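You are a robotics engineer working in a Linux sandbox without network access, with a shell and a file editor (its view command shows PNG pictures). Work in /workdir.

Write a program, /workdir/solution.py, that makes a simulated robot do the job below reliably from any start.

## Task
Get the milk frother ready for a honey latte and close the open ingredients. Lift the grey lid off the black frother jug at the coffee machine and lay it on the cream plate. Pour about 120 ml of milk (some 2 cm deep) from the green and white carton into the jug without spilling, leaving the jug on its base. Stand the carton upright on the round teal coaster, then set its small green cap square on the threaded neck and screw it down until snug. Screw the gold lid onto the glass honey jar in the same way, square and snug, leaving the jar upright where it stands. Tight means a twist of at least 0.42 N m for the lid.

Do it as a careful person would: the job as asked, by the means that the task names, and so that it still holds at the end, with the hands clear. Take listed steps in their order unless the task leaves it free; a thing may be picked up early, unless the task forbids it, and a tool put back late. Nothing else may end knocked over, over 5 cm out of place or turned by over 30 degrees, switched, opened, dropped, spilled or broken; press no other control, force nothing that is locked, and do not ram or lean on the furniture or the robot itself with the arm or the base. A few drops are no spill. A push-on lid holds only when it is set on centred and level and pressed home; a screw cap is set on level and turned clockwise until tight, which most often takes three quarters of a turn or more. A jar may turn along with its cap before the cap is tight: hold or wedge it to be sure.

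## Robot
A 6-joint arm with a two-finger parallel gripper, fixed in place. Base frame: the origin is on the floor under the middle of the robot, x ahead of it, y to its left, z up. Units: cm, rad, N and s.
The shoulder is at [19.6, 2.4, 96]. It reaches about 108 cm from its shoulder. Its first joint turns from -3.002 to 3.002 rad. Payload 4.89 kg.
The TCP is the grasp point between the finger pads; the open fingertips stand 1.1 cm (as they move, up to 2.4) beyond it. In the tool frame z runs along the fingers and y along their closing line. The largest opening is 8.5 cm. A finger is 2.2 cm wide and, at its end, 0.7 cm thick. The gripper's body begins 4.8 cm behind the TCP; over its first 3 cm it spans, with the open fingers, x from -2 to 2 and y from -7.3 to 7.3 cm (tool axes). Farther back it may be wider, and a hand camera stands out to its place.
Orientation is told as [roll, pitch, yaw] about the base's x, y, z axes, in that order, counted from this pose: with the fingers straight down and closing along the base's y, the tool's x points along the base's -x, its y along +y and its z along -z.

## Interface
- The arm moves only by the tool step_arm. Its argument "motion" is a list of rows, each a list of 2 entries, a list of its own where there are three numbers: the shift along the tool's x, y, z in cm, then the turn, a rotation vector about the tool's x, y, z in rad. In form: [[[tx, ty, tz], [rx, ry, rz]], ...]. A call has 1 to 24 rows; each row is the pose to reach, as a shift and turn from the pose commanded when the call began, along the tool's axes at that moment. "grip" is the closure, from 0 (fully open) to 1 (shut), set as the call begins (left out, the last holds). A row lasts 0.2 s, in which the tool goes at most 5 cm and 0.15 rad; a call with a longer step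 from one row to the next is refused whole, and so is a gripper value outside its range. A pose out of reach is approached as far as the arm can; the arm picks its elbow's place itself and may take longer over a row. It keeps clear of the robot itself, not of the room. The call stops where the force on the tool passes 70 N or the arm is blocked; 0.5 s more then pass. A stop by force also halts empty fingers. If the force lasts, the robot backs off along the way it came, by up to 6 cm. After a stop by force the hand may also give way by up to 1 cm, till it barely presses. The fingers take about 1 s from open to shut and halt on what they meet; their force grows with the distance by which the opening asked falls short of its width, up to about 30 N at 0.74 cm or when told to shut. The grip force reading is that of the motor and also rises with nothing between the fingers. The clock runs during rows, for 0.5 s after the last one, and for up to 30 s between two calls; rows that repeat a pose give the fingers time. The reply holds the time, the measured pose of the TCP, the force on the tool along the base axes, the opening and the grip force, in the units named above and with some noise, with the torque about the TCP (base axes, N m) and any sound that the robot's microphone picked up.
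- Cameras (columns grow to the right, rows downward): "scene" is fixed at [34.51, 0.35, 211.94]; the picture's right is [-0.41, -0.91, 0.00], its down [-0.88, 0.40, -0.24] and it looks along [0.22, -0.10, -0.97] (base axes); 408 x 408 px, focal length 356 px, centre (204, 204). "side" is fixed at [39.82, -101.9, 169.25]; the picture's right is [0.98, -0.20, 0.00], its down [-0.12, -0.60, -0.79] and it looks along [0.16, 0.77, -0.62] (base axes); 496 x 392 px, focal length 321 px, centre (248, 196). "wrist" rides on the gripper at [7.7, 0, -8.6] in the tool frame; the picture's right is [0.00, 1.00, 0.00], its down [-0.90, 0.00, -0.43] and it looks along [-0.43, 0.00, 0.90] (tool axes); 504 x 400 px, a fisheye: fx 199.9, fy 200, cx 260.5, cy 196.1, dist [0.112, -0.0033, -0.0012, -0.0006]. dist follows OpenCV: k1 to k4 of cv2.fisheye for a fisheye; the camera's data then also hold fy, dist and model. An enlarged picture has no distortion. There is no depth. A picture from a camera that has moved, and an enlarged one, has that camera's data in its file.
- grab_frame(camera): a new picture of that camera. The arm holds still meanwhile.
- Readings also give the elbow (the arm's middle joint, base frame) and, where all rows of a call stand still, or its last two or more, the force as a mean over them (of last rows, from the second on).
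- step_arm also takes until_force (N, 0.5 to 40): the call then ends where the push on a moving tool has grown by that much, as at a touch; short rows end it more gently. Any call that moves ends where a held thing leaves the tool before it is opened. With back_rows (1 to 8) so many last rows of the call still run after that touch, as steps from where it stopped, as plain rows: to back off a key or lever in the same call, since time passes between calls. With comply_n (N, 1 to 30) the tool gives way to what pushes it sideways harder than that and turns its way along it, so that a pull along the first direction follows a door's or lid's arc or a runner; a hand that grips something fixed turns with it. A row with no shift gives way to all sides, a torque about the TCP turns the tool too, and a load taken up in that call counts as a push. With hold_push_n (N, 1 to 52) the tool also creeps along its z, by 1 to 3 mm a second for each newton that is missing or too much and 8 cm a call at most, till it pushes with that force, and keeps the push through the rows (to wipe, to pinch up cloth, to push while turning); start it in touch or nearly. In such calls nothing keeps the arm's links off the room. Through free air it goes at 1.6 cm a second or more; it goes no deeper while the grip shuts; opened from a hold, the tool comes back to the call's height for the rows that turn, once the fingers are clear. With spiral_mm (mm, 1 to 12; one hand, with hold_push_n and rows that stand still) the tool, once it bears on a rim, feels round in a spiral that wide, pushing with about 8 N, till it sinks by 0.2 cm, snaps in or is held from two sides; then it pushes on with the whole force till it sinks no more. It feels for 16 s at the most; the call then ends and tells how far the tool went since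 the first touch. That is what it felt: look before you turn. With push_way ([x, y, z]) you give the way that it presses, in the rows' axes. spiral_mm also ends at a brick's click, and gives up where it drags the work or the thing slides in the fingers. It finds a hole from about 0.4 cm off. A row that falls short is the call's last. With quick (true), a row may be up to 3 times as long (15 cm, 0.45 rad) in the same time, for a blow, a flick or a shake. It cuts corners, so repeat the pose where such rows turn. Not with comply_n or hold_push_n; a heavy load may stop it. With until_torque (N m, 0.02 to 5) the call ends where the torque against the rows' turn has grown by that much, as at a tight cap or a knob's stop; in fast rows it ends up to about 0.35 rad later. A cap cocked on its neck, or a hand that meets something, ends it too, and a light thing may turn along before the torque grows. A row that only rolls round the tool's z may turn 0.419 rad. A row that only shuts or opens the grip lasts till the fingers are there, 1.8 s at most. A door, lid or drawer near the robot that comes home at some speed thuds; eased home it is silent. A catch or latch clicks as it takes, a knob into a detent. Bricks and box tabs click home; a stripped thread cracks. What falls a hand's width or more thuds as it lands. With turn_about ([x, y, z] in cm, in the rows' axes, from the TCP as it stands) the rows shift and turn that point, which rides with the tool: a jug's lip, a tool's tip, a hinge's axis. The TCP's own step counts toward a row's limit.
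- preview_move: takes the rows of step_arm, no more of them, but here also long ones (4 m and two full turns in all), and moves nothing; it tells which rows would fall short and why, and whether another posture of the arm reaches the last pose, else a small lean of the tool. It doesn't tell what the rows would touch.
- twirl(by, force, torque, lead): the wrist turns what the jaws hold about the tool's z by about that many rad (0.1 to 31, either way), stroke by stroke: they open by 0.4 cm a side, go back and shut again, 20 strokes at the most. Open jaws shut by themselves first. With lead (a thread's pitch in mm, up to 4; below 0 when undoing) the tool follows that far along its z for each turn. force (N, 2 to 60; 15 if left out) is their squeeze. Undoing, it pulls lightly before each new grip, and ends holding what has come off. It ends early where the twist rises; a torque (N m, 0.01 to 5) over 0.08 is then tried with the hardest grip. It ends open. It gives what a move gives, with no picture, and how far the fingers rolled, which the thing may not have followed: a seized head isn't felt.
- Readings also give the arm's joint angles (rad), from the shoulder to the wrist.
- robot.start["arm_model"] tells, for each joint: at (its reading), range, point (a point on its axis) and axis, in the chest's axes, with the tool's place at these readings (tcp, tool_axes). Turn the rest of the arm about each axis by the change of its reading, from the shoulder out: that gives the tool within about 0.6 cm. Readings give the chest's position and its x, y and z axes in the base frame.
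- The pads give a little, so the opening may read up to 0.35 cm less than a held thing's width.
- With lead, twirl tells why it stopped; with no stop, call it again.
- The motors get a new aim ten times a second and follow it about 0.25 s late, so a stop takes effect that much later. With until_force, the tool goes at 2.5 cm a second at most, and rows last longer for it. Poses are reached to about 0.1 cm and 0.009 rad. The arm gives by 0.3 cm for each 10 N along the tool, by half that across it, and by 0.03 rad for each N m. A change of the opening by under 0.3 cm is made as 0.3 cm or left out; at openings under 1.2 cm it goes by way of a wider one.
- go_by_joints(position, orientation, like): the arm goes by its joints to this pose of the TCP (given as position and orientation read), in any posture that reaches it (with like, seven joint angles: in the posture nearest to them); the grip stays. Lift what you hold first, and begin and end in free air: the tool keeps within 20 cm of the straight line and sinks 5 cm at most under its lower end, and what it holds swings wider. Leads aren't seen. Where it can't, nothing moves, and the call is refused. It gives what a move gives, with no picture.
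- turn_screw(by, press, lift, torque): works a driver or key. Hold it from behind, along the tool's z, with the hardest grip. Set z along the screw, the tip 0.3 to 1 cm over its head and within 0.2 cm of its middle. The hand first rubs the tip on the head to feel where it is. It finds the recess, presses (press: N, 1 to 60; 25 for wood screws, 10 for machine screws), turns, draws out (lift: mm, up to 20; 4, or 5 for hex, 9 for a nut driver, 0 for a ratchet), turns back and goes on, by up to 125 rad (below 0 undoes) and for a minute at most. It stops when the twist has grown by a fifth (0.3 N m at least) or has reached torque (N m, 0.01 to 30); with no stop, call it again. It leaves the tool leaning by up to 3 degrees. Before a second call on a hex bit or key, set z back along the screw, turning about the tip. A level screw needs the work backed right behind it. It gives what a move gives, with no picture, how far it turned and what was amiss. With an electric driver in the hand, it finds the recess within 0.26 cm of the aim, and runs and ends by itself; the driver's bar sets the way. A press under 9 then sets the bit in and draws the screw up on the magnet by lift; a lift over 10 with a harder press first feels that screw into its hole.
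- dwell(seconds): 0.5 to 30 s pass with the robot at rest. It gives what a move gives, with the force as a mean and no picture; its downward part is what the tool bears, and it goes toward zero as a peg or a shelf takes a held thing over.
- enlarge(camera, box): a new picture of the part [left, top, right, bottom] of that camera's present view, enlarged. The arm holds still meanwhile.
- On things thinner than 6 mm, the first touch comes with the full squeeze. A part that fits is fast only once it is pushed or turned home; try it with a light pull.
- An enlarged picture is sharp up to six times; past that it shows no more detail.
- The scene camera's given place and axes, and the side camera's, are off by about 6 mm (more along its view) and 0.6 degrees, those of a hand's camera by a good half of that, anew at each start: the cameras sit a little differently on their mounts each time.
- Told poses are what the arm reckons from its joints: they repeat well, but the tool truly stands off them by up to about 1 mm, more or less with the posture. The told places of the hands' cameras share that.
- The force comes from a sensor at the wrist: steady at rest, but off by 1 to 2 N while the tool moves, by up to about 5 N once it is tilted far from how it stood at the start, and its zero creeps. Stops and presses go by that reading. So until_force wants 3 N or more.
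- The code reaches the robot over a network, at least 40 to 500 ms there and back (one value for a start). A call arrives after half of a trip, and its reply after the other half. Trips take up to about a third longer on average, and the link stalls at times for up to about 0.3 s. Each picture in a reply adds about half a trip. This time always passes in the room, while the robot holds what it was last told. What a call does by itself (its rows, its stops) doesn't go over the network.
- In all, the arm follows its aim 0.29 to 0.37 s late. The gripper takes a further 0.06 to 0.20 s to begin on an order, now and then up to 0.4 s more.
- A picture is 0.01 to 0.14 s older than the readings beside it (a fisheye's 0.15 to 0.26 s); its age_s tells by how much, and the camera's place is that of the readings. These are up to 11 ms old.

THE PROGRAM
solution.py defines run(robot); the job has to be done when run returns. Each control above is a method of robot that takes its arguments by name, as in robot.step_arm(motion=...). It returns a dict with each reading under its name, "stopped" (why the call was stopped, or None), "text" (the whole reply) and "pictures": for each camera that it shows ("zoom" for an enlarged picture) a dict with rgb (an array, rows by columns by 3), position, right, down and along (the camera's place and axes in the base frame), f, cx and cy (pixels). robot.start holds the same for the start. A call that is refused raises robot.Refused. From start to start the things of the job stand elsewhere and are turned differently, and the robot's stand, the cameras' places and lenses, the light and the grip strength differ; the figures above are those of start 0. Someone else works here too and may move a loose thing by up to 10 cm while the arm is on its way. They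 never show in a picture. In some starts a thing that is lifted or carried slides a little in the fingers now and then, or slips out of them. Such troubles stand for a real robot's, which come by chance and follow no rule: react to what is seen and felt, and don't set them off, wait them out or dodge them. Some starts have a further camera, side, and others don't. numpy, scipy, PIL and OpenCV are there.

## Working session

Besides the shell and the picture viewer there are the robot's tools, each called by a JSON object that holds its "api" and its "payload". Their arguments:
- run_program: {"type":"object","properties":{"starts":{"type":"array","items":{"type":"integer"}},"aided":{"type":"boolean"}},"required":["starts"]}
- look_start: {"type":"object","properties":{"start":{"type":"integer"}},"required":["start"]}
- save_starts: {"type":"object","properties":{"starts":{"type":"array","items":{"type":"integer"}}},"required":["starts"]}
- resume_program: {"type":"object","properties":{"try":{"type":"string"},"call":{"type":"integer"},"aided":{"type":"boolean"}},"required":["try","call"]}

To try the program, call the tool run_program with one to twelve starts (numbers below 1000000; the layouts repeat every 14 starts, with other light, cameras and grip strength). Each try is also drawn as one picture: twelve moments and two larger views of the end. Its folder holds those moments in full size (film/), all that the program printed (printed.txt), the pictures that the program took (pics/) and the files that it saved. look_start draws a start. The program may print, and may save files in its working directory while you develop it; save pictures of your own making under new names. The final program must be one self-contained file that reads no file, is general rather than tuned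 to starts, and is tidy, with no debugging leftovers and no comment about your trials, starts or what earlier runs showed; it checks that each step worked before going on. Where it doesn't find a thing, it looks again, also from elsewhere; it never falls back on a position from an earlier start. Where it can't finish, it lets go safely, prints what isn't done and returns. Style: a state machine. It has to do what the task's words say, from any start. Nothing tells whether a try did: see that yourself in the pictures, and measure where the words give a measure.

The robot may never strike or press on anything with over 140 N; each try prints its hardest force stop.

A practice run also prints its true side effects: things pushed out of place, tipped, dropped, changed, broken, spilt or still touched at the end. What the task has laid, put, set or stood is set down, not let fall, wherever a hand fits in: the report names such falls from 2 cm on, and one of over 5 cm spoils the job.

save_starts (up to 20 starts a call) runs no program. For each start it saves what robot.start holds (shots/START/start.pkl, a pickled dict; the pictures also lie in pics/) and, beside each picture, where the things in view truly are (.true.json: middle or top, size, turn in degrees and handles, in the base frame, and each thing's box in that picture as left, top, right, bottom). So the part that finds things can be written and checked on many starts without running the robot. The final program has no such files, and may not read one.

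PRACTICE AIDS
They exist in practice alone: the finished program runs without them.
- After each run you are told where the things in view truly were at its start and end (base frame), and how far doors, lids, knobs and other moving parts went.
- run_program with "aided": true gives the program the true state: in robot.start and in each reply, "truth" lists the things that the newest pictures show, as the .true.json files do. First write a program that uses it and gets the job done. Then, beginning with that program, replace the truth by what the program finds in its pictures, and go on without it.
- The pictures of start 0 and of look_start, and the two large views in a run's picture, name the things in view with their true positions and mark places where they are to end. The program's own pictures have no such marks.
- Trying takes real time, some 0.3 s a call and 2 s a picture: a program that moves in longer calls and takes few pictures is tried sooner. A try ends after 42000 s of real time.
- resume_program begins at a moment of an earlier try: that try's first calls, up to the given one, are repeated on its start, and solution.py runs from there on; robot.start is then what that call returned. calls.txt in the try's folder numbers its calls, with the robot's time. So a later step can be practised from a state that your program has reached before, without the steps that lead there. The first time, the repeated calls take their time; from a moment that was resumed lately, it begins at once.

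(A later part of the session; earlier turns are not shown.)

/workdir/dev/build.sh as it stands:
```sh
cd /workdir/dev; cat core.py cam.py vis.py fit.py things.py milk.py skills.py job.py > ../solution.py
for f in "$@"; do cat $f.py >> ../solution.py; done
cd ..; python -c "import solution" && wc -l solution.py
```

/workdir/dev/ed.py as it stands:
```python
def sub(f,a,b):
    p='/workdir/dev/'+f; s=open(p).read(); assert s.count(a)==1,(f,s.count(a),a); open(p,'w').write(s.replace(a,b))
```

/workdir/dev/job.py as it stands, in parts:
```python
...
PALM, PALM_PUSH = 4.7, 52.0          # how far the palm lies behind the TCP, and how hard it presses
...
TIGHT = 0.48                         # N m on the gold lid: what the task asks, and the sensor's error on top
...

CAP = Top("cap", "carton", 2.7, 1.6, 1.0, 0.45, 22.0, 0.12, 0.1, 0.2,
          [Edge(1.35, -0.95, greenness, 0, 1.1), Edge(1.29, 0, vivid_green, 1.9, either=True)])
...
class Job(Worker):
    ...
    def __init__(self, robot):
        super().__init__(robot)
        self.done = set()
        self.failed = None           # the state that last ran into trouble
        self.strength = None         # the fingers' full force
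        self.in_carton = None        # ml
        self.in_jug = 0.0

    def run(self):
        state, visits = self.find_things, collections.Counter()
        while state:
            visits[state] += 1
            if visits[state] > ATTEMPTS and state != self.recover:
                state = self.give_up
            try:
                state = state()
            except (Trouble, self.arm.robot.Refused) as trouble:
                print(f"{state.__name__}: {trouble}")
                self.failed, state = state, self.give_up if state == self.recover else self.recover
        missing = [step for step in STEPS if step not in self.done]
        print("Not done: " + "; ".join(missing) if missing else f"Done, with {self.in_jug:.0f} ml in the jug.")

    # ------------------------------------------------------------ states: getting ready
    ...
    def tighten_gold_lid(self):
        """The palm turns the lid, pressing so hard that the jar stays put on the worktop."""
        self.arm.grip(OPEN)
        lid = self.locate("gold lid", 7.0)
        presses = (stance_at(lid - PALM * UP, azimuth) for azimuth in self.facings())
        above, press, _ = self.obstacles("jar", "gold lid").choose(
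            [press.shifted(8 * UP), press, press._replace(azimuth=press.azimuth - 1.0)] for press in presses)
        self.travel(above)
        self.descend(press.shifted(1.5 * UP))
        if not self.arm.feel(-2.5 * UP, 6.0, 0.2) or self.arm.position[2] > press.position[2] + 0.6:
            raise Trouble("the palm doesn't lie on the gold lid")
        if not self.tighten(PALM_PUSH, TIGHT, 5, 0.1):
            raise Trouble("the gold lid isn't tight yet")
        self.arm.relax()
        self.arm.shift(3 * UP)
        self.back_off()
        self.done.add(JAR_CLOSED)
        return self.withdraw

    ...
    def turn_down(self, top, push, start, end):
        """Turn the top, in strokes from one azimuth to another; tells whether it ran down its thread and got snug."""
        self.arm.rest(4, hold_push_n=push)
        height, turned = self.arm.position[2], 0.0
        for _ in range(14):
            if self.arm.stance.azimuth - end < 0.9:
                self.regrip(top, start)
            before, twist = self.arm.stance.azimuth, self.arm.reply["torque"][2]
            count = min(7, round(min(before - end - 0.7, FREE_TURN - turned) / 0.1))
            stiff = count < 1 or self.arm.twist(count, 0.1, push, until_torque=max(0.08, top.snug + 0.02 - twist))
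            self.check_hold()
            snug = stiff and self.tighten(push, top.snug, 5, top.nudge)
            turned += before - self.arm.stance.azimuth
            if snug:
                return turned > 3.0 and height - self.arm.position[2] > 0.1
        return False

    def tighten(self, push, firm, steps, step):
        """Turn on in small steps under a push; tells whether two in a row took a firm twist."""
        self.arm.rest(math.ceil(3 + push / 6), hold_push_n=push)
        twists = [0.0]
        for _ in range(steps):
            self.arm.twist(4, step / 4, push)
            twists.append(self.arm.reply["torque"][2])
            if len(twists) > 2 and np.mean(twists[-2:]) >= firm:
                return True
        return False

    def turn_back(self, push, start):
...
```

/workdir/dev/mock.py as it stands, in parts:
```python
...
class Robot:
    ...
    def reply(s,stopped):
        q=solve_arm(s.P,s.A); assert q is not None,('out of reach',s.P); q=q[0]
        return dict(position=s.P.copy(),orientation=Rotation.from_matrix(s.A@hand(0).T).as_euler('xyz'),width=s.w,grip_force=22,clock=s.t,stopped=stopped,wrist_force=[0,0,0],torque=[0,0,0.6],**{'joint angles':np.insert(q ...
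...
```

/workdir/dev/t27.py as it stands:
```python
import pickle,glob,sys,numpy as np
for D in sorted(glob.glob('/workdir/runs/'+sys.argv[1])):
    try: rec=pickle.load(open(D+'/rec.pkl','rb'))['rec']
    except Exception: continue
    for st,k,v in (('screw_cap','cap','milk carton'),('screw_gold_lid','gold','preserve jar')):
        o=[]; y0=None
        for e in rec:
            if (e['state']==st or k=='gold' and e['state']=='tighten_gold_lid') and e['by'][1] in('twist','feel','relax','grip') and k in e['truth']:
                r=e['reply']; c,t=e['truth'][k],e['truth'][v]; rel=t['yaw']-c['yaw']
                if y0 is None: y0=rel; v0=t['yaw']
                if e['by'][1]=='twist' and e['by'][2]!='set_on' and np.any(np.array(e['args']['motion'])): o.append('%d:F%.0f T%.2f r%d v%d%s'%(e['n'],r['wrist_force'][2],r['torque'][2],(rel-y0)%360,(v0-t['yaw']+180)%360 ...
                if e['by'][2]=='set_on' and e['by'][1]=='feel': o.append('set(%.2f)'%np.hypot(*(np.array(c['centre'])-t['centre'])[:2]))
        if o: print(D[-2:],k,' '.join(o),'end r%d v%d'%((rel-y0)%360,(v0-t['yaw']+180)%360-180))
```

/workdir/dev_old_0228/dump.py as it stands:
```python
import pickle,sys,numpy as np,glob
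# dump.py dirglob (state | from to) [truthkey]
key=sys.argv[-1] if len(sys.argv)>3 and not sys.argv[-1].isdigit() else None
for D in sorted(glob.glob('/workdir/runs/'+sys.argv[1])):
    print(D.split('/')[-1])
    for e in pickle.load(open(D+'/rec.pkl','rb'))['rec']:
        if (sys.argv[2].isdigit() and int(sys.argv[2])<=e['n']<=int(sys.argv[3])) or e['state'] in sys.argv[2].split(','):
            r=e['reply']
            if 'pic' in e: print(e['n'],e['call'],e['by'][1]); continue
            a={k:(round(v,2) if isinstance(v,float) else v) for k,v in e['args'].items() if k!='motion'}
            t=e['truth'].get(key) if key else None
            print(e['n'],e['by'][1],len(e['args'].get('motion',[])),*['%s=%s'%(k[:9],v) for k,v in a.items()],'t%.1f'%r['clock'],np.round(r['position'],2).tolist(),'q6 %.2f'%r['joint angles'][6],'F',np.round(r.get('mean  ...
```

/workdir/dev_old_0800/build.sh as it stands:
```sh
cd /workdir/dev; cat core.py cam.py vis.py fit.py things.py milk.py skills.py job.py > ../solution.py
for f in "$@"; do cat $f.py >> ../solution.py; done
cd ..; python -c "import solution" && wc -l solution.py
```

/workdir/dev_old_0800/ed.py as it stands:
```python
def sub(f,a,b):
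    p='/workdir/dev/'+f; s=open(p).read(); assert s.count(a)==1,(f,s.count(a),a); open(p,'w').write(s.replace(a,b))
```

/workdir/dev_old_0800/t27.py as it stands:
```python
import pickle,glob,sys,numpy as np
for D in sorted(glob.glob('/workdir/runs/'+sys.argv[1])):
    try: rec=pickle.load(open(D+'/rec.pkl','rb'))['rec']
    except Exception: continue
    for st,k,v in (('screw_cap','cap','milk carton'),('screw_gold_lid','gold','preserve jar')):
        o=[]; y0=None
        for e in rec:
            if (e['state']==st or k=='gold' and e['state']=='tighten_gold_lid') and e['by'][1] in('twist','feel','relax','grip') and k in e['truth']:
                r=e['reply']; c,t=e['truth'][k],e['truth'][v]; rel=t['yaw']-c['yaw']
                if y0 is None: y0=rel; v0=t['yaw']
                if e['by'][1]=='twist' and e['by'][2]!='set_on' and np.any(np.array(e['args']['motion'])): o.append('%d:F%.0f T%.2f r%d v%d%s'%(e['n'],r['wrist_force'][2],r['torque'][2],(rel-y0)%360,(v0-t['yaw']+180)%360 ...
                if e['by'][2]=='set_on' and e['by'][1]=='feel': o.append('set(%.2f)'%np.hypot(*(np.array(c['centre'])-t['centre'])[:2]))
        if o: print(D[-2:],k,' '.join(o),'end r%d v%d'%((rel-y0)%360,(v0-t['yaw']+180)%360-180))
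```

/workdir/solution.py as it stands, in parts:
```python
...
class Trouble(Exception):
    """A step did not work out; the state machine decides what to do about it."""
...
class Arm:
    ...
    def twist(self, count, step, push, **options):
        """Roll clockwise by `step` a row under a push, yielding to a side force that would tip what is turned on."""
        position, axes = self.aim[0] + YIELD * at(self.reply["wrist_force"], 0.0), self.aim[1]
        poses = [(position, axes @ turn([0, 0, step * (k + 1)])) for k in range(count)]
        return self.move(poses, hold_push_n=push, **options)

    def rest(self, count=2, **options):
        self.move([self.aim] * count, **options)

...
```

{"api": "run_program", "payload": {"starts": [63,60,61,62,67,68], "aided": true}}

```text
start 63: the program ran to its end; ended at 361 s after 198 calls; force stops 0; side effects: none; picture: runs/028_start63/film.png
truly, at the start (base frame, cm): frother lid middle [77.0, 24.2, 118.0], turned 0.0 degrees; side plate middle [89.9, -33.6, 92.6], turned 52.0 degrees; milk carton middle [46.3, -10.9, 103.1], turned -126.0 degrees; frother jug middle [77.0, 24.2, 110.5], turned 0.0 degrees; coaster middle [47.4, -41.3, 91.9], turned 168.0 degrees; preserve jar middle [62.9, -19.6, 96.4], turned -128.0 degrees
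truly, at the end (base frame, cm): frother lid middle [89.8, -33.6, 93.8], turned -55.0 degrees; side plate middle [89.9, -33.6, 92.6], turned 52.0 degrees; milk carton middle [46.7, -41.2, 103.9], turned 131.0 degrees; frother jug middle [77.0, 24.2, 110.5], turned 0.0 degrees; coaster middle [47.4, -41.3, 91.9], turned 167.0 degrees; preserve jar middle [62.7, -19.7, 96.4], turned -133.0 degrees; lid middle [46.7, -41.2, 115.4], turned 117.0 degrees; lid middle [62.7, -19.7, 100.9], turned -59.0 degrees
truly, parts that move: frother button slides from 0 (shut) to 2 (open) mm: -0 at the start, -0 to -0 on the way, -0 at the end; coffee machine lid turns from 0 (shut) to 80 (open) degrees: -0 at the start, -0 to -0 on the way, -0 at the end; cup size dial turns from -50 (shut) to 50 (open) degrees: -0 at the start, -0 to -0 on the way, -0 at the end; wash program dial turns from -90 (shut) to 45 (open) degrees: -90 at the start, -90 to -90 on the way, -90 at the end; pod drawer slides from 0 (shut) to 240 (open) mm: 0.1 at the start, 0.1 to 0.1 on the way, 0.1 at the end; dishwasher start button slides from 0 (shut) to 2 (open) mm: -0 at the start, -0 to -0 on the way, -0 at the end; dishwasher cancel button slides from 0 (shut) to 2 (open) mm: -0 at the start, -0 to -0 on the way, -0 at the end; coffee corner top drawer slides from 0 (shut) to 420 (open) mm: 0 at the start, 0 to 0 on the way, 0 at the end
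Done, with 120 ml in the jug.
S 28 carton 622 t 361

start 60: the program ran to its end; ended at 364 s after 197 calls; force stops 0; side effects: none; picture: runs/028_start60/film.png
truly, at the start (base frame, cm): frother lid middle [72.0, 14.2, 118.0], turned 0.0 degrees; side plate middle [89.5, -40.9, 92.6], turned -176.0 degrees; milk carton middle [73.5, -9.4, 103.1], turned -4.0 degrees; frother jug middle [72.0, 14.2, 110.5], turned 0.0 degrees; coaster middle [46.3, -53.3, 91.9], turned 105.0 degrees; preserve jar middle [84.7, -15.1, 96.4], turned -86.0 degrees; flower pitcher middle [52.9, 30.2, 164.8], turned -25.0 degrees
truly, at the end (base frame, cm): frother lid middle [89.5, -41.0, 93.8], turned -55.0 degrees; side plate middle [89.5, -40.9, 92.6], turned -176.0 degrees; milk carton middle [46.1, -53.2, 103.9], turned -59.0 degrees; frother jug middle [72.0, 14.2, 110.5], turned 0.0 degrees; coaster middle [46.3, -53.3, 91.9], turned 104.0 degrees; preserve jar middle [84.7, -15.3, 96.4], turned -90.0 degrees; lid middle [46.1, -53.2, 115.4], turned -45.0 degrees
truly, parts that move: coffee machine lid turns from 0 (shut) to 80 (open) degrees: -0 at the start, -0 to -0 on the way, -0 at the end; brew button slides from 0 (shut) to 2 (open) mm: -0 at the start, -0 to -0 on the way, -0 at the end; cup size dial turns from -50 (shut) to 50 (open) degrees: -0 at the start, -0 to -0 on the way, -0 at the end; pod drawer slides from 0 (shut) to 240 (open) mm: 0.1 at the start, 0.1 to 0.1 on the way, 0.1 at the end; coffee corner top drawer slides from 0 (shut) to 420 (open) mm: 0 at the start, 0 to 0 on the way, 0 at the end; frother button slides from 0 (shut) to 2 (open) mm: -0 at the start, -0 to -0 on the way, -0 at the end; dishwasher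 start button slides from 0 (shut) to 2 (open) mm: -0 at the start, -0 to -0 on the way, -0 at the end; dishwasher cancel button slides from 0 (shut) to 2 (open) mm: -0 at the start, -0 to -0 on the way, -0 at the end
Done, with 120 ml in the jug.
S 40 carton 756 t 364

start 61: the program ran to its end; ended at 379 s after 195 calls; force stops 0; side effects: none; picture: runs/028_start61/film.png
truly, at the start (base frame, cm): frother lid middle [77.0, 24.2, 118.0], turned 0.0 degrees; side plate middle [82.7, -41.9, 92.6], turned -126.0 degrees; milk carton middle [65.5, -21.8, 103.1], turned -19.0 degrees; frother jug middle [77.0, 24.2, 110.5], turned 0.0 degrees; coaster middle [43.3, -61.4, 91.9], turned -6.0 degrees; preserve jar middle [65.6, 1.9, 96.4], turned 131.0 degrees; flower pitcher middle [57.9, 40.2, 164.8], turned -25.0 degrees
truly, at the end (base frame, cm): frother lid middle [82.4, -41.8, 93.8], turned -28.0 degrees; side plate middle [82.7, -41.9, 92.6], turned -126.0 degrees; milk carton middle [43.6, -61.6, 103.9], turned -62.0 degrees; frother jug middle [77.0, 24.2, 110.5], turned 0.0 degrees; coaster middle [43.3, -61.4, 91.9], turned -6.0 degrees; preserve jar middle [65.7, 1.7, 96.4], turned 120.0 degrees; lid middle [65.7, 1.7, 100.9], turned 35.0 degrees
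truly, parts that move: coffee machine lid turns from 0 (shut) to 80 (open) degrees: -0 at the start, -0 to -0 on the way, -0 at the end; brew button slides from 0 (shut) to 2 (open) mm: -0 at the start, -0 to -0 on the way, -0 at the end; cup size dial turns from -50 (shut) to 50 (open) degrees: -0 at the start, -0 to -0 on the way, -0 at the end; pod drawer slides from 0 (shut) to 240 (open) mm: 0.1 at the start, 0.1 to 0.1 on the way, 0.1 at the end; frother button slides from 0 (shut) to 2 (open) mm: -0 at the start, -0 to -0 on the way, -0 at the end; dishwasher cancel button slides from 0 (shut) to 2 (open) mm: -0 at the start, -0 to -0 on the way, -0 at the end; coffee corner top drawer slides from 0 (shut) to 420 (open) mm: 0 at the start, 0 to 0 on the way, 0 at the end
Done, with 120 ml in the jug.
S 32 carton 695 t 379

start 62: the program ran to its end; ended at 459 s after 228 calls; force stops 0; side effects: none; picture: runs/028_start62/film.png
truly, at the start (base frame, cm): frother lid middle [72.0, 19.2, 118.0], turned 0.0 degrees; side plate middle [75.0, -33.9, 92.6], turned 64.0 degrees; milk carton middle [49.7, -9.4, 103.1], turned 24.0 degrees; frother jug middle [72.0, 19.2, 110.5], turned 0.0 degrees; coaster middle [37.9, -50.7, 91.9], turned 177.0 degrees; preserve jar middle [73.0, -12.4, 96.4], turned 67.0 degrees
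truly, at the end (base frame, cm): frother lid middle [74.9, -33.8, 93.8], turned -47.0 degrees; side plate middle [75.0, -33.9, 92.6], turned 64.0 degrees; milk carton middle [38.0, -50.7, 103.9], turned -59.0 degrees; frother jug middle [72.0, 19.2, 110.5], turned 0.0 degrees; coaster middle [37.9, -50.7, 91.9], turned 177.0 degrees; preserve jar middle [72.7, -12.6, 96.4], turned 61.0 degrees; lid middle [38.0, -50.7, 115.4], turned -55.0 degrees; lid middle [72.7, -12.6, 100.9], turned -123.0 degrees
truly, parts that move: coffee machine lid turns from 0 (shut) to 80 (open) degrees: -0 at the start, -0 to -0 on the way, -0 at the end; brew button slides from 0 (shut) to 2 (open) mm: -0 at the start, -0 to -0 on the way, -0 at the end; cup size dial turns from -50 (shut) to 50 (open) degrees: -0 at the start, -0 to -0 on the way, -0 at the end; pod drawer slides from 0 (shut) to 240 (open) mm: 0.1 at the start, 0.1 to 0.1 on the way, 0.1 at the end; wash program dial turns from -90 (shut) to 45 (open) degrees: -90 at the start, -90 to -90 on the way, -90 at the end; frother button slides from 0 (shut) to 2 (open) mm: -0 at the start, -0 to -0 on the way, -0 at the end; coffee corner top drawer slides from 0 (shut) to 420 (open) mm: 0 at the start, 0 to 0 on the way, 0 at the end; dishwasher start button slides from 0 (shut) to 2 (open) mm: -0 at the start, -0 to -0 on the way, -0 at the end
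take_gold_lid: the gold lid has left the fingers
Done, with 120 ml in the jug.
S 26 carton 749 t 458

start 67: the program ran to its end; ended at 419 s after 208 calls; force stops 0; side effects: none; picture: runs/028_start67/film.png
truly, at the start (base frame, cm): frother lid middle [72.0, 24.2, 118.0], turned 0.0 degrees; side plate middle [84.9, -35.7, 92.6], turned -30.0 degrees; milk carton middle [77.6, -16.6, 103.1], turned -127.0 degrees; frother jug middle [72.0, 24.2, 110.5], turned 0.0 degrees; coaster middle [52.4, -44.1, 91.9], turned 154.0 degrees; preserve jar middle [61.7, 1.9, 96.4], turned 35.0 degrees
truly, at the end (base frame, cm): frother lid middle [84.9, -35.7, 93.8], turned -53.0 degrees; side plate middle [84.9, -35.7, 92.6], turned -30.0 degrees; milk carton middle [52.3, -44.0, 103.9], turned 133.0 degrees; frother jug middle [72.0, 24.2, 110.5], turned 0.0 degrees; coaster middle [52.4, -44.1, 91.9], turned 153.0 degrees; preserve jar middle [61.6, 1.9, 96.4], turned 29.0 degrees; lid middle [52.3, -44.0, 115.4], turned -41.0 degrees; lid middle [61.6, 1.9, 100.9], turned -116.0 degrees
truly, parts that move: frother button slides from 0 (shut) to 2 (open) mm: -0 at the start, -0 to -0 on the way, -0 at the end; coffee machine lid turns from 0 (shut) to 80 (open) degrees: -0 at the start, -0 to -0 on the way, -0 at the end; cup size dial turns from -50 (shut) to 50 (open) degrees: -0 at the start, -0 to -0 on the way, -0 at the end; pod drawer slides from 0 (shut) to 240 (open) mm: 0.1 at the start, 0.1 to 0.1 on the way, 0.1 at the end; wash program dial turns from -90 (shut) to 45 (open) degrees: -90 at the start, -90 to -90 on the way, -90 at the end; dishwasher cancel button slides from 0 (shut) to 2 (open) mm: -0 at the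 start, -0 to -0 on the way, -0 at the end; coffee corner top drawer slides from 0 (shut) to 420 (open) mm: 0 at the start, 0 to 0 on the way, 0 at the end
Done, with 120 ml in the jug.
S 36 carton 621 t 419

start 68: the program ran to its end; ended at 405 s after 200 calls; force stops 0; side effects: none; picture: runs/028_start68/film.png
truly, at the start (base frame, cm): frother lid middle [67.0, 19.2, 118.0], turned 0.0 degrees; side plate middle [69.1, -47.2, 92.6], turned 14.0 degrees; milk carton middle [56.2, 3.9, 103.1], turned -34.0 degrees; frother jug middle [67.0, 19.2, 110.5], turned 0.0 degrees; coaster middle [37.0, -48.4, 91.9], turned -122.0 degrees; preserve jar middle [76.6, -9.7, 96.4], turned -156.0 degrees; coffee machine lid middle [68.1, 32.8, 128.4], turned to -0.0 degrees (shut 0.0, open 80.0); coffee machine plug middle [63.5, 41.7, 123.5], turned 0.0 degrees
truly, at the end (base frame, cm): frother lid middle [69.0, -47.1, 93.8], turned -68.0 degrees; side plate middle [69.1, -47.2, 92.6], turned 14.0 degrees; milk carton middle [37.1, -48.5, 103.9], turned -150.0 degrees; frother jug middle [67.0, 19.2, 110.5], turned 0.0 degrees; coaster middle [37.0, -48.4, 91.9], turned -123.0 degrees; preserve jar middle [76.5, -9.7, 96.4], turned -162.0 degrees; lid middle [37.1, -48.5, 115.4], turned -45.0 degrees; lid middle [76.5, -9.7, 100.9], turned -39.0 degrees
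truly, parts that move: coffee machine lid turns from 0 (shut) to 80 (open) degrees: -0 at the start, -0 to -0 on the way, -0 at the end; brew button slides from 0 (shut) to 2 (open) mm: -0 at the start, -0 to -0 on the way, -0 at the end; cup size dial turns from -50 (shut) to 50 (open) degrees: -0 at the start, -0 to -0 on the way, -0 at the end; pod drawer slides from 0 (shut) to 240 (open) mm: 0.1 at the start, 0.1 to 0.1 on the way, 0.1 at the end; frother button slides from 0 (shut) to 2 (open) mm: -0 at the start, -0 to -0 on the way, -0 at the end; coffee corner top drawer slides from 0 (shut) to 420 (open) mm: 0 at the start, 0 to 0 on the way, 0 at the end
Done, with 120 ml in the jug.
S 29 carton 695 t 404
```

```bash
cd /workdir/dev; python t27.py '028_start*' | cut -c1-520; cat ../runs/028_start62/log.txt | tail -12; python dump.py '028_start62' take_gold_lid gold | cut -c1-230
```

```text
60 cap set(0.00) 127:F22 T0.02 r39 v0 128:F21 T0.02 r79 v0 129:F22 T0.01 r120 v0 130:F22 T-0.01 r160 v0 131:F21 T0.03 r199 v1 132:F21 T0.01 r239 v1 134:F21 T0.06 r246 v1 135:F23 T0.10 r251 v1 136:F21 T0.13 r255 v3 137:F23 T0.19 r261 v3 138:F23 T0.37 r270 v5 end r269 v6
60 gold set(0.00) 170:F19 T0.02 r40 v0 171:F17 T0.04 r80 v0 172:F19 T0.04 r120 v0 173:F17 T0.04 r160 v0 174:F19 T0.00 r200 v0 175:F18 T0.05 r240 v0 177:F19 T0.11 r243 v0 178:F19 T0.19 r246 v1 179:F18 T0.10 r246 v1 191:F51 T0.33 r251 v1 192:F53 T0.45 r256 v1 193:F51 T0.60 r260 v3 end r259 v4
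61 cap set(0.10) 129:F20 T0.04 r39 v0 130:F20 T0.03 r79 v0 131:F20 T0.04 r118 v1 132:F20 T0.01 r158 v1 133:F20 T0.04 r198 v1 134:F19 T0.04 r238 v1 136:F21 T0.04 r244 v1 137:F20 T0.11 r248 v2 138:F21 T0.15 r254 v2 139:F20 T0.25 r263 v4 end r263 v4
61 gold set(0.00) 166:F17 T0.09 r39 v0 167:F19 T0.07 r79 v0 168:F18 T0.09 r118 v1 169:F18 T0.08 r156 v3 170:F17 T0.09 r196 v3 171:F18 T0.09 r237 v3 173:F19 T0.09 r238 v5 174:F17 T0.09 r241 v6 175:F17 T0.14 r244 v6 176:F16 T0.19 r245 v8 177:F18 T0.11 r245 v8 189:F50 T0.37 r251 v8 190:F52 T0.54 r256 v8 191:F52 T0.68 r259 v10 end r259 v11
62 cap set(0.00) 127:F16 T0.03 r39 v0 128:F15 T0.04 r78 v0 129:F16 T0.03 r118 v0 130:F15 T0.02 r158 v0 131:F16 T0.02 r197 v0 132:F16 T0.02 r237 v0 134:F16 T0.03 r243 v0 135:F16 T0.06 r248 v0 136:F16 T0.14 r253 v0 137:F18 T0.19 r257 v1 138:F16 T0.25 r267 v1 end r267 v2
62 gold set(0.10) set(0.00) set(0.00) 201:F16 T0.05 r40 v0 202:F15 T0.08 r80 v0 203:F15 T0.08 r120 v0 204:F16 T0.07 r160 v1 205:F14 T0.07 r200 v1 206:F15 T0.07 r240 v1 208:F16 T0.09 r242 v2 209:F17 T0.20 r246 v2 210:F15 T0.13 r246 v2 222:F52 T0.34 r251 v2 223:F52 T0.48 r256 v2 224:F52 T0.57 r259 v5 end r259 v6
63 cap set(0.00) 127:F19 T0.04 r40 v0 128:F18 T0.05 r80 v0 129:F18 T0.07 r120 v0 130:F16 T0.02 r159 v1 131:F18 T0.05 r199 v1 132:F19 T0.05 r238 v2 134:F17 T0.08 r243 v3 135:F17 T0.14 r249 v3 136:F19 T0.15 r254 v3 137:F19 T0.30 r265 v3 end r264 v4
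63 gold set(0.00) 169:F15 T0.08 r39 v0 170:F18 T0.08 r79 v0 171:F18 T0.08 r119 v0 172:F15 T0.02 r159 v0 173:F18 T0.09 r198 v0 174:F18 T0.09 r238 v0 176:F18 T0.08 r242 v0 177:F16 T0.17 r244 v0 178:F17 T0.22 r247 v1 179:F17 T0.13 r247 v1 191:F53 T0.39 r251 v2 192:F51 T0.54 r257 v2 193:F53 T0.68 r260 v4 end r260 v5
67 cap set(0.10) set(0.00) 136:F22 T0.02 r39 v0 137:F22 T0.03 r79 v0 138:F20 T-0.02 r119 v0 139:F22 T0.02 r159 v0 140:F22 T0.04 r199 v0 141:F22 T0.02 r238 v0 143:F22 T0.03 r243 v0 144:F22 T0.06 r248 v1 145:F21 T0.11 r253 v1 146:F22 T0.16 r257 v2 147:F21 T0.20 r266 v3 end r267 v3
67 gold set(0.00) 180:F17 T0.06 r39 v0 181:F18 T0.06 r79 v0 182:F20 T0.06 r119 v0 183:F18 T0.07 r160 v0 184:F17 T0.07 r200 v0 185:F18 T0.07 r240 v0 187:F20 T0.09 r243 v0 188:F17 T0.15 r246 v0 189:F18 T0.21 r246 v3 190:F17 T0.13 r246 v3 202:F52 T0.38 r252 v3 203:F51 T0.53 r257 v3 204:F54 T0.64 r260 v5 end r260 v6
68 cap set(0.00) 131:F18 T0.00 r40 v0 132:F18 T0.03 r80 v0 133:F18 T0.01 r120 v0 134:F18 T0.02 r160 v0 135:F18 T0.03 r200 v0 136:F18 T0.04 r240 v0 138:F16 T0.08 r246 v0 139:F19 T0.14 r252 v0 140:F18 T0.12 r256 v1 141:F18 T0.20 r266 v2 end r265 v3
68 gold set(0.00) 173:F17 T0.06 r40 v0 174:F18 T0.06 r81 v0 175:F17 T0.09 r121 v0 176:F18 T0.07 r161 v0 177:F17 T0.08 r201 v0 178:F18 T0.05 r241 v0 180:F17 T0.12 r245 v0 181:F18 T0.24 r247 v1 182:F17 T0.21 r246 v2 194:F51 T0.39 r252 v2 195:F52 T0.53 r257 v2 196:F52 T0.60 r260 v5 end r260 v6
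stand_carton call 83 t 164 cpu 0.7 jar 0.62
check_carton call 87 t 170 cpu 0.2 jar 0.62
check_milk call 96 t 185 cpu 0.3 jar 0.62
take_cap call 113 t 224 cpu 0.4 jar 0.62
screw_cap call 141 t 285 cpu 0.6 jar 0.62
  !! take_gold_lid Trouble('the gold lid has left the fingers') @ [('take_gold_lid', 1302), ('take_top', 1433), ('check_hold', 1050)]
take_gold_lid call 156 t 313 cpu 0.3 jar 0.62
recover call 158 t 317 cpu 0.0 jar 0.62
take_gold_lid call 173 t 344 cpu 0.3 jar 0.62
screw_gold_lid call 213 t 425 cpu 1.2 
tighten_gold_lid call 227 t 453 cpu 0.2 
withdraw call 228 t 458 cpu 0.0 
028_start62
142 grip 2 grip=0.01 t286.9 | 37.95 -50.67 125.46 q1.96 F 0.3 -0.4 0.3 T0.00 w8.47 g0    | 48.0 0.0 92.2 y0 t0
143 go 17 t291.3 | 48.68 0.14 113.19 q2.87 F -0.1 -0.4 0.6 T0.01 w8.47 g0    | 48.0 0.0 92.2 y0 t0
144 pic spot
145 pic measure
146 go 7 t294.9 | 48.15 -0.06 98.68 q2.86 F -0.1 0.0 0.8 T0.00 w8.47 g0    | 48.0 0.0 92.2 y0 t0
147 pic measure
148 feel 12 force=6.0 t298.8 | 48.14 -0.07 93.69 q2.86 F 0.0 -0.4 0.6 T0.01 w8.47 g0    | 48.0 0.0 92.2 y0 t0
149 grip 2 grip=1.0 t300.8 | 48.14 -0.07 93.71 q2.86 F -0.2 -0.3 0.6 T0.01 w6.05 g26    | 48.0 0.0 92.3 y0 t0
150 pic take_hold
151 relax 2 t302.7 | 48.14 -0.07 93.71 q2.86 F -0.1 -0.4 0.6 T0.02 w6.05 g26 d0.00   | 48.0 0.0 92.3 y0 t0
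152 grip 2 grip=0.11 t304.4 | 48.24 -0.11 93.71 q2.86 F -0.2 -0.2 0.4 T0.01 w7.56 g0    | 48.0 0.0 92.2 y0 t0
153 go 16 t308.6 | 48.11 -0.11 93.73 q1.30 F -0.4 -0.3 0.2 T0.01 w7.56 g0    | 48.0 0.0 92.2 y0 t0
154 grip 2 grip=1.0 t310.6 | 48.10 -0.11 93.74 q1.30 F -0.2 -0.3 0.4 T0.01 w6.12 g26    | 48.1 0.0 92.3 y0 t0
155 pic take_hold
156 shift 7 t313.1 | 48.07 -0.11 98.71 q1.30 F 0.6 -0.2 0.2 T0.00 w3.60 g2 d0.00 STOP7 held thing  | 48.2 0.0 92.2 y9 t0
159 grip 2 grip=0.01 t318.4 | 48.07 -0.11 98.71 q1.30 F -0.2 0.0 0.4 T0.01 w8.52 g0    | 48.2 0.0 92.2 y9 t0
160 go 7 t320.9 | 48.03 -0.08 112.98 q1.30 F -0.1 0.1 0.2 T-0.01 w8.52 g0    | 48.2 0.0 92.2 y9 t0
161 pic spot
162 pic measure
163 go 7 t324.4 | 48.25 0.07 98.69 q1.30 F 0.1 -0.1 0.4 T0.01 w8.52 g0    | 48.2 0.0 92.2 y9 t0
164 pic measure
165 feel 12 force=6.0 t328.4 | 48.28 0.05 93.69 q1.30 F 0.4 -0.4 0.5 T0.01 w8.52 g0    | 48.2 0.0 92.2 y9 t0
166 grip 2 grip=1.0 t330.9 | 48.27 0.05 93.70 q1.30 F -0.0 -0.2 0.7 T0.01 w6.05 g26    | 48.3 0.0 92.3 y9 t0
167 pic take_hold
168 relax 2 t332.9 | 48.27 0.05 93.70 q1.30 F 0.0 -0.1 0.5 T0.01 w6.05 g26 d0.00   | 48.3 0.0 92.3 y9 t0
169 grip 2 grip=0.11 t334.6 | 48.27 0.05 93.71 q1.30 F -0.1 -0.2 0.7 T0.02 w7.51 g0    | 48.3 0.0 92.2 y9 t0
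170 go 16 t338.8 | 48.27 0.02 93.70 q-0.27 F 0.0 -0.1 0.5 T0.00 w7.51 g0    | 48.3 0.0 92.2 y9 t0
171 grip 2 grip=1.0 t341.2 | 48.26 0.02 93.71 q-0.27 F 0.0 -0.3 0.6 T-0.01 w6.12 g26    | 48.3 0.1 92.3 y9 t0
172 pic take_hold
173 shift 7 t344.1 | 48.22 0.02 98.73 q-0.27 F 0.4 -0.3 0.4 T-0.01 w6.12 g26 d0.00   | 48.2 0.1 97.3 y9 t0
```

```bash
cd /workdir; tail -12 runs/028_start68/calls.txt | cut -c1-300; ls runs/028_start68 runs/028_start68/film; ls runs/028_start68/pics | head -5; cat dev/cam.py dev/vis.py dev/fit.py dev/things.py
```

```text
189 375.5 s enlarge
190 377.5 s step_arm
191 381.5 s step_arm
192 384.6 s step_arm
193 387.9 s step_arm
194 389.7 s step_arm
195 391.5 s step_arm
196 393.3 s step_arm
197 394.7 s step_arm
198 396.7 s step_arm
199 399.4 s step_arm
200 404.4 s step_arm
runs/028_start68:
calls.txt
film
film.png
log.txt
pics
printed.txt
rec.pkl
solution.py

runs/028_start68/film:
00_0s.png
01_28s.png
02_48s.png
03_74s.png
04_100s.png
05_119s.png
06_149s.png
07_180s.png
08_228s.png
09_286s.png
10_338s.png
11_405s.png
000_scene.json
000_scene.png
000_side.json
000_side.png
000_wrist.json
# ---------------------------------------------------------------- pictures

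class View:
    """A picture with its camera, whose told place is corrected by `shift`; `part` is the box of an enlarged one."""

    def __init__(self, picture, shift=0.0, part=None):
        self.picture, self.shift, self.part = picture, shift, part
        self.rgb = np.asarray(picture["rgb"], np.float32) / 255
        self.axes = np.array([picture["right"], picture["down"], picture["along"]], float).T
        self.position = np.array(picture["position"], float) + shift
        self.focal = np.array([picture["f"], picture.get("fy", picture["f"])])
        self.centre = np.array([picture["cx"], picture["cy"]])
        self.bend = picture["dist"] if picture.get("model") == "fisheye" else None

    def pixels(self, points):
        local = (np.asarray(points, float) - self.position) @ self.axes
        if self.bend is None:
            return self.centre + self.focal * local[..., :2] / np.maximum(local[..., 2:], 1e-3)
        off = np.linalg.norm(local[..., :2], axis=-1, keepdims=True) + 1e-9
        angle = np.arctan2(off, local[..., 2:])
        bent = angle * (1 + sum(k * np.minimum(angle, 1.5) ** (2 * n + 2) for n, k in enumerate(self.bend)))
        return self.centre + self.focal * bent * local[..., :2] / off

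    def sample(self, points):
        """Colours (0 to 1) seen at a 2-D array of points, and where the picture shows them."""
        where = (self.pixels(points) - 0.5).astype(np.float32)
        u, v = where[..., 0], where[..., 1]
        height, width = self.rgb.shape[:2]
        shown = (u > 1) & (u < width - 2) & (v > 1) & (v < height - 2)
        if self.bend is not None:
            shown &= np.hypot(u - self.centre[0], v - self.centre[1]) < 0.48 * width
        return cv2.remap(self.rgb, u, v, cv2.INTER_LINEAR, borderMode=cv2.BORDER_REPLICATE), shown

    def box(self, middle, radius):
        """The square of the picture that holds a ball."""
        seen = self.pixels(middle + radius * np.vstack([np.eye(3), -np.eye(3)]))
        height, width = self.rgb.shape[:2]
        half = np.clip(np.ptp(seen, axis=0).max() / 2, 20, height / 2)
        u, v = np.clip(self.pixels(middle), half, [width - half, height - half])
        return [int(u - half), int(v - half), int(u + half), int(v + half)]


def greenness(rgb):
    return (rgb[..., 1] - np.maximum(rgb[..., 0], rgb[..., 2])) / (rgb[..., 1] + 0.08)


def tealness(rgb):
    return (np.minimum(rgb[..., 1], rgb[..., 2]) - rgb[..., 0]) / (rgb.max(axis=-1) + 0.08)


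def goldness(rgb):
    red, green, blue = np.moveaxis(rgb, -1, 0)
    return (green - blue - 1.5 * np.maximum(abs(red - 1.12 * green) - 0.12 * green, 0)) / (red + 0.08)


def redness(rgb):
    return (rgb[..., 0] - rgb[..., 1:].max(axis=-1)) / (rgb[..., 0] + 0.08)


def whiteness(rgb):
    return rgb.min(axis=-1)


def lightness(rgb):
    return 0.5 * np.log(rgb.mean(axis=-1) + 0.05)


def yellowness(rgb):
    return rgb[..., :2].min(axis=-1)


def vivid_green(rgb):
    return 2 * (rgb[..., 1] - np.maximum(rgb[..., 0], rgb[..., 2]))


def mint(rgb):
    return tealness(rgb) + lightness(rgb)


def lack_of(cue):
    return lambda rgb: -cue(rgb)


def ramp(value, low, high):
    return np.clip((value - low) / (high - low), 0, 1)


class Plan:
    """A level patch of the room, as a grid on which pictures are laid."""

    def __init__(self, bounds, height, cell):
        self.cell = cell
        x, y = np.meshgrid(np.arange(bounds[0], bounds[1], cell), np.arange(bounds[2], bounds[3], cell),
                           indexing="ij")
        self.points = np.dstack([x, y, np.full(x.shape, height)])

    def offsets(self, reach):
        span = np.arange(-math.ceil(reach / self.cell), math.ceil(reach / self.cell) + 1) * self.cell
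        return np.meshgrid(span, span, indexing="ij")

    def ring_mean(self, values, inner, outer):
        radius = np.hypot(*self.offsets(outer))
        ring = ((radius >= inner) & (radius <= outer)).astype(np.float32)
        return cv2.filter2D(values.astype(np.float32), -1, ring / ring.sum(), borderType=cv2.BORDER_REPLICATE)

    def circle_score(self, values, radius, faint):
        """How well the edges run along a circle of this radius round each cell (0 to 1)."""
        smooth = ndimage.gaussian_filter(values, 0.8)
        edge = np.gradient(smooth, axis=0) + 1j * np.gradient(smooth, axis=1)
        way = edge ** 2 / (abs(edge) ** 2 + faint ** 2)
        x, y = self.offsets(radius + 3 * self.cell)
        ring = np.exp(-((np.hypot(x, y) - radius) / self.cell) ** 2)
        wanted = np.exp(2j * np.arctan2(y, x)) * ring / ring.sum()
        return sum(cv2.filter2D(part(way).astype(np.float32), -1, part(wanted).astype(np.float32),
                                borderType=cv2.BORDER_CONSTANT) for part in (np.real, np.imag))

    def peaks(self, score, least, count=3):
        """The best separate places of a score, as (point, score)."""
        found = []
        score = score.copy()
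        while len(found) < count and score.max() > least:
            cell = np.unravel_index(score.argmax(), score.shape)
            found.append((self.points[cell].copy(), float(score[cell])))
            score[np.linalg.norm(self.points - self.points[cell], axis=2) < 4] = -1
        return found


def disc_score(cue, low, high, radius):
    """Score of a plain disc that stands out from what lies round it."""
    def score(plan, rgb):
        like = ramp(cue(rgb), low, high)
        return plan.ring_mean(like, 0, 0.9 * radius) - plan.ring_mean(like, 1.1 * radius + 0.5, 1.3 * radius + 1.5)
    return score


def plate_score(plan, rgb):
    white = whiteness(rgb)
    like = ramp(white / max(np.percentile(white, 98), 0.6), 0.7, 0.9)
    contrast = plan.ring_mean(like, 6.5, 9.0) - plan.ring_mean(like, 10.0, 11.5)
    return 0.5 * contrast + 0.7 * plan.circle_score(lightness(rgb), 9.4, 0.02)


def carton_score(plan, rgb):
    green = ramp(greenness(rgb), 0.05, 0.2)
    return np.minimum(plan.ring_mean(green, 2.2, 3.2), 1 - plan.ring_mean(green, 0, 1.5)) \
        - 0.7 * plan.ring_mean(green, 5.2, 6.2)


def jar_score(plan, rgb):
    honey = plan.ring_mean(ramp(redness(rgb), 0.1, 0.35), 0, 2.2)
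    collar = yellowness(rgb)
    ring = ramp(plan.ring_mean(collar, 2.45, 2.95) - plan.ring_mean(collar, 1.5, 2.2), 0, 0.3)
    return np.sqrt(np.maximum(honey, 0) * ring)


def jug_score(plan, rgb):
    light = lightness(rgb)
    dark = 1 - ramp(plan.ring_mean(rgb.max(axis=-1), 0, 4.0), 0.6, 0.85)
    contrast = plan.ring_mean(light, 3.0, 4.2) - plan.ring_mean(light, 4.9, 5.6)
    return plan.circle_score(light, 4.55, 0.012) * dark + 0.6 * np.clip(contrast, -0.25, 0.15)


class Edge(NamedTuple):
    """A level circle round a thing's axis, across which `cue` falls on the way out."""
    radius: float
    height: float                    # above the thing's reference height
    cue: Callable
    near: float = 0.0                # the arc that shows, in rad from the side next to the camera
    far: float = math.pi
    either: bool = False             # the cue may as well rise

    def spokes(self, view, centre):
        """The ways from the axis to points of the arc."""
        angles = np.linspace(-math.pi, math.pi, 72, endpoint=False) + math.pi / 72
        angles = angles[(abs(angles) >= self.near) & (abs(angles) <= self.far)]
        return np.array([heading(angle) for angle in angles + math.atan2(*(view.position - centre)[1::-1])])


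class Fit(NamedTuple):
    centre: np.ndarray
    support: float                   # share of the outline that was seen
    growth: float                    # by what part it looks too large


def edge_strength(view, centre, edge, offsets):
    """Spokes of an edge's arc, and how sharply the cue falls at each offset along each spoke."""
    spokes = edge.spokes(view, centre)
    rgb, shown = view.sample(centre + edge.height * UP + spokes[:, None] * (edge.radius + offsets)[:, None])
    fall = -ndimage.gaussian_filter1d(edge.cue(rgb), 2.0, axis=1, order=1) * shown
    return spokes, abs(fall) if edge.either else fall


def fit_outline(view, guess, edges, reach):
    """Finds a round thing within `reach` of the guess."""
    centre = np.array(guess, float)
    size = max(edge.radius for edge in edges)
    pixel = np.linalg.norm(view.position - centre) / view.focal[0]
    cell = max(size / 100, pixel / 2)

    span = np.arange(-reach, reach + cell, 2 * cell)
    shifts = np.dstack(np.meshgrid(span, span)).reshape(-1, 2)
    votes = np.zeros(len(shifts))
    for edge in edges:
        offsets = np.arange(-1.5 * reach, 1.5 * reach + cell, cell)
        spokes, strength = edge_strength(view, centre, edge, offsets)
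        strength = ndimage.maximum_filter1d(strength / (abs(strength) + 0.02), 5, axis=1)
        along = shifts @ spokes[:, :2].T
        out = along + np.sqrt(np.maximum(edge.radius ** 2 - (shifts ** 2).sum(axis=1)[:, None] + along ** 2, 0))
        index = np.clip(np.rint((out - edge.radius - offsets[0]) / cell).astype(int), 0, len(offsets) - 1)
        votes += strength[np.arange(len(spokes)), index].sum(axis=1)
    centre[:2] += shifts[votes.argmax()]

    offsets = np.arange(-12, 13) * cell
    for _ in range(3):
        found = [edge_strength(view, centre, edge, offsets) for edge in edges]
        radii = np.hstack([np.full(len(part[0]), edge.radius) for part, edge in zip(found, edges)])
        spokes, strength = np.vstack([part[0] for part in found]), np.vstack([part[1] for part in found])
        strength = np.maximum(strength, 0) * np.exp(-(offsets / (8 * cell)) ** 2)
        crest = np.maximum(strength - 0.7 * strength.max(axis=1, keepdims=True), 0) + 1e-12
        out = crest @ offsets / crest.sum(axis=1)
        clear = strength.max(axis=1) > 0.008
        model = np.c_[spokes[:, :2], radii / size]
        miss = out
        for _ in range(6):
            weight = clear / (1 + (miss / (1.5 * cell)) ** 2)
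            weighted = model.T * weight
            fit = np.linalg.solve(weighted @ model + np.diag([0.1, 0.1, 1]), weighted @ out)
            miss = out - model @ fit
        centre[:2] += fit[:2]
    support = np.mean(clear & (abs(miss) < 2 * cell) & (abs(fit[2]) < 6 * cell))
    return Fit(centre, float(support), fit[2] / size)


def fit_shift(view, guess, edges, way, sideways, upward):
    """How far a round thing stands from the guess, along a level way and upward, within these reaches."""
    ahead, up = np.meshgrid(*(np.arange(-reach, reach + 0.01, 0.025) for reach in (sideways, upward)))
    centres = guess + ahead.reshape(-1, 1, 1) * way + up.reshape(-1, 1, 1) * UP
    score = 0.0
    for edge in edges:
        spokes = edge.spokes(view, guess)
        inner, outer = (edge.cue(view.sample(centres + edge.height * UP + (edge.radius + offset) * spokes)[0])
                        for offset in (-0.035, 0.035))
        fall = abs(inner - outer) if edge.either else inner - outer
        score += (fall / (abs(fall) + 0.08)).sum(axis=1)
    best = ndimage.gaussian_filter(score.reshape(up.shape), 1.0).argmax()
    return np.array([ahead.flat[best], up.flat[best]])


def square_yaw(view, centre, half):
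    """Turn of the green, level square round `centre`, within a quarter turn."""
    yaws = np.arange(0, math.pi / 2, 0.01)
    along = np.linspace(-0.8 * half, 0.8 * half, 15)[:, None]
    score = np.zeros(len(yaws))
    for side in range(4):
        out = np.array([heading(yaw + side * math.pi / 2) for yaw in yaws])[:, None]
        for beyond in (-0.3, -0.15, 0.15, 0.3):
            rgb, _ = view.sample(centre + (half + beyond) * out + along * np.cross(UP, out))
            score -= np.sign(beyond) * ramp(greenness(rgb), 0, 0.3).mean(axis=1)
    return yaws[ndimage.gaussian_filter1d(score, 3, mode="wrap").argmax()]


def face_contrast(view, foot, azimuth, half):
    """How clearly both upright edges of a box show where they should, on the face that looks against `azimuth`."""
    beyond = np.arange(-1.2, 1.21, 0.08)
    middle = foot - half * heading(azimuth) + np.arange(1.0, 20.0, 0.25)[:, None, None] * UP
    contrasts = []
    for side in (-math.pi / 2, math.pi / 2):
        rgb, _ = view.sample(middle + (half + beyond[:, None]) * heading(azimuth + side))
        change = np.linalg.norm(ndimage.gaussian_filter1d(np.log(rgb + 0.05), 1.0, axis=1, order=1), axis=2)
        profile = np.percentile(change, 25, axis=0)
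        contrasts.append(profile[abs(beyond) < 0.4].max() / (np.median(profile) + 0.01))
    return min(contrasts)


def markings(view, points):
    """The fine pattern that a picture shows on a grid of points."""
    rgb, shown = view.sample(points)
    light = lightness(rgb)
    return (cv2.GaussianBlur(light, (0, 0), 2.0) - cv2.GaussianBlur(light, (0, 0), 8.0)) * shown


# ---------------------------------------------------------------- the things

class Kind(NamedTuple):
    """How a thing looks. Its place is the point of its axis at the height of its main outline."""
    depth: float                     # of its underside below that point
    rise: float                      # of its top over that point
    radius: float                    # of the upright cylinder that holds the thing
    edges: list
    score: Callable = None           # finds it in a picture laid on a Plan
    cell: float = 0.25
    sunk: float = 0.0                # how far that Plan lies under the point
    floor: float = COUNTER           # height of what it stands on at first

    def balls(self, place):
        """Centres and radius of balls that fill the thing."""
        size = self.radius / 2
        lowest = size - self.depth
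        heights = np.linspace(lowest, max(lowest, self.rise - size), math.ceil((self.depth + self.rise) / self.radius))
        return np.array([place + 1.1 * size * heading(k * math.pi / 3) + height * UP
                         for height in heights for k in range(6)]), size


KINDS = {
    "carton": Kind(23.3, 0.4, 4.9, [Edge(1.6, -1.03, whiteness, 0, 2.2), Edge(1.06, 0, whiteness, 2.75),
                                    Edge(0.935, 0, lack_of(whiteness), 0, 0.9)], carton_score, 0.3, 1.4),
    "jar": Kind(8.4, 1.8, 3.6, [Edge(2.99, 0, yellowness), Edge(2.68, 0, lack_of(yellowness), 1.2)],
                jar_score, 0.25, -0.3),
    "gold lid": Kind(1.5, 0.0, 3.1, [Edge(2.98, 0, yellowness)], disc_score(goldness, 0.15, 0.3, 3.05), 0.3),
    "cap": Kind(1.0, 0.1, 1.4, [Edge(1.29, 0, vivid_green, 1.7), Edge(1.35, -0.95, vivid_green, 0, 1.3)],
                disc_score(greenness, 0.08, 0.22, 1.35), 0.25, 0.1),
    "plate": Kind(1.9, 0.4, 9.5, [Edge(9.45, 0, whiteness)], plate_score, 0.5),
    "coaster": Kind(0.8, 0.0, 5.0, [Edge(4.97, 0, mint)], disc_score(tealness, 0.1, 0.3, 5.0), 0.4),
    "jug lid": Kind(0.8, 2.9, 4.6, [Edge(4.58, 0, lightness, either=True), Edge(1.22, 2.65, lack_of(lightness), 0.9)],
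                    jug_score, floor=COUNTER + 24.7),
    "jug": Kind(25.3, 0.0, 5.3, [Edge(4.45, 0, lightness, 0, 2.6), Edge(4.2, 0, lack_of(lightness), 1.0)]),
}
SURE = 0.65                          # share of an outline that has to show for a thing to count as seen


def candidates(name, views, bounds, level):
    """Likely places of a thing, as (point, score): what the two best of the views agree on."""
    kind = KINDS[name]
    plan = Plan(bounds, level - kind.sunk, kind.cell)
    scores = []
    for view in views:
        rgb, shown = view.sample(plan.points)
        rgb[~shown] = 0.25
        scores.append(kind.score(plan, rgb) * shown)
    return [(at(point, level), score) for point, score in plan.peaks(np.sort(scores, axis=0)[-2:].mean(axis=0), 0.25)]


def around(place, reach):
    return place[0] - reach, place[0] + reach, place[1] - reach, place[1] + reach


class Eyes:
    """The wrist camera."""

    def __init__(self, arm):
        self.arm = arm
        self.mount = np.zeros(3)     # how far it truly sits from its told place, in the tool's axes
        self.lens = View(arm.robot.start["pictures"]["wrist"])
        self.lens_pose = arm.position, arm.axes

    def view(self, part=None):
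        """A new picture, or an enlarged one of a part of it."""
        if part:
            picture = self.arm.robot.enlarge(camera="wrist", box=part)["pictures"]["zoom"]
        else:
            picture = self.arm.robot.grab_frame(camera="wrist")["pictures"]["wrist"]
        return View(picture, self.arm.axes @ self.mount, part)

    def zoom(self, middle, radius):
        position, axes = self.lens_pose
        in_hand = self.arm.axes.T @ (middle - self.arm.position) - self.mount
        return self.view(self.lens.box(position + axes @ in_hand, radius))

    def repeat(self, view):
        """The same picture anew, as if the hand had not moved: what it holds fast shows in the same place."""
        return View(dict(view.picture, rgb=self.view(view.part).picture["rgb"]), view.shift, view.part)

    def measure(self, guess, edges, reach=1.2):
        size = max(edge.radius for edge in edges)
        return fit_outline(self.zoom(guess, 1.1 * size + reach), guess, edges, reach)

    def calibrate(self, shots, guess, edges):
        """Sets the mount so that (picture, tool axes) taken at several turns of the hand agree on one thing."""
        mount = self.mount.copy()
        for _ in range(3):
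            views = [View(picture, axes @ mount) for picture, axes in shots]
            fits = [fit_outline(view, guess, edges, 1.4) for view in views]
            model = np.vstack([np.c_[np.eye(2), -axes[:2, :2]] for _, axes in shots])
            seen = np.hstack([fit.centre[:2] for fit in fits])
            solved = np.linalg.lstsq(model, seen, rcond=None)[0]
            mount += np.r_[solved[2:], np.mean([fit.growth * (view.position[2] - guess[2])
                                                for fit, view in zip(fits, views)])]
            guess = at(solved, guess[2])
        if min(fit.support for fit in fits) < SURE or abs(model @ solved - seen).max() > 0.12:
            raise Trouble("the views from several sides don't agree")
        self.mount = mount
        return guess
```

```bash
cd /workdir/dev; python - <<'E'
from ed import sub
sub('job.py','''22.0, 0.12, 0.1, 0.2,''','''22.0, 0.12, 0.1, 0.14,''')
sub('job.py','''        self.in_jug = 0.0

''','''        self.in_jug = 0.0
        self.lid_twist = 0.0         # N m

''')
sub('job.py','''        print("Not done: " + "; ".join(missing) if missing else f"Done, with {self.in_jug:.0f} ml in the jug.")
''','''        print("Not done: " + "; ".join(missing) + "." if missing else "Done.",
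              f"The jug holds {self.in_jug:.0f} ml, and the gold lid took {self.lid_twist:.2f} N m.")
''')
sub('job.py','''        if not self.tighten(PALM_PUSH, TIGHT, 5, 0.1):
            raise Trouble("the gold lid isn't tight yet")
''','''        self.lid_twist = self.tighten(PALM_PUSH, TIGHT, 0.1)
        if self.lid_twist < TIGHT:
            raise Trouble("the gold lid isn't tight yet")
''')
sub('job.py','''stiff and self.tighten(push, top.snug, 5, top.nudge)''','''stiff and self.tighten(push, top.snug, top.nudge) >= top.snug''')
sub('job.py','''    def tighten(self, push, firm, steps, step):
        """Turn on in small steps under a push; tells whether two in a row took a firm twist."""
        self.arm.rest(math.ceil(3 + push / 6), hold_push_n=push)
        twists = [0.0]
        for _ in range(steps):
            self.arm.twist(4, step / 4, push)
            twists.append(self.arm.reply["torque"][2])
            if len(twists) > 2 and np.mean(twists[-2:]) >= firm:
                return True
        return False
''','''    def tighten(self, push, firm, step):
        """Turn on in up to five small steps under a push, till the twist is firm; gives its mean over the last two."""
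        self.arm.rest(math.ceil(3 + push / 6), hold_push_n=push)
        twists = []
        while len(twists) < 2 or len(twists) < 5 and np.mean(twists[-2:]) < firm:
            self.arm.twist(4, step / 4, push)
            twists.append(self.arm.reply["torque"][2])
        return np.mean(twists[-2:])
''')
E
cd ..; sh dev/build.sh; awk 'length>120{print FILENAME": "FNR}' solution.py; python -m pyflakes solution.py 2>&1 | head
```

```text
1555 solution.py
python3.13: No module named pyflakes
```

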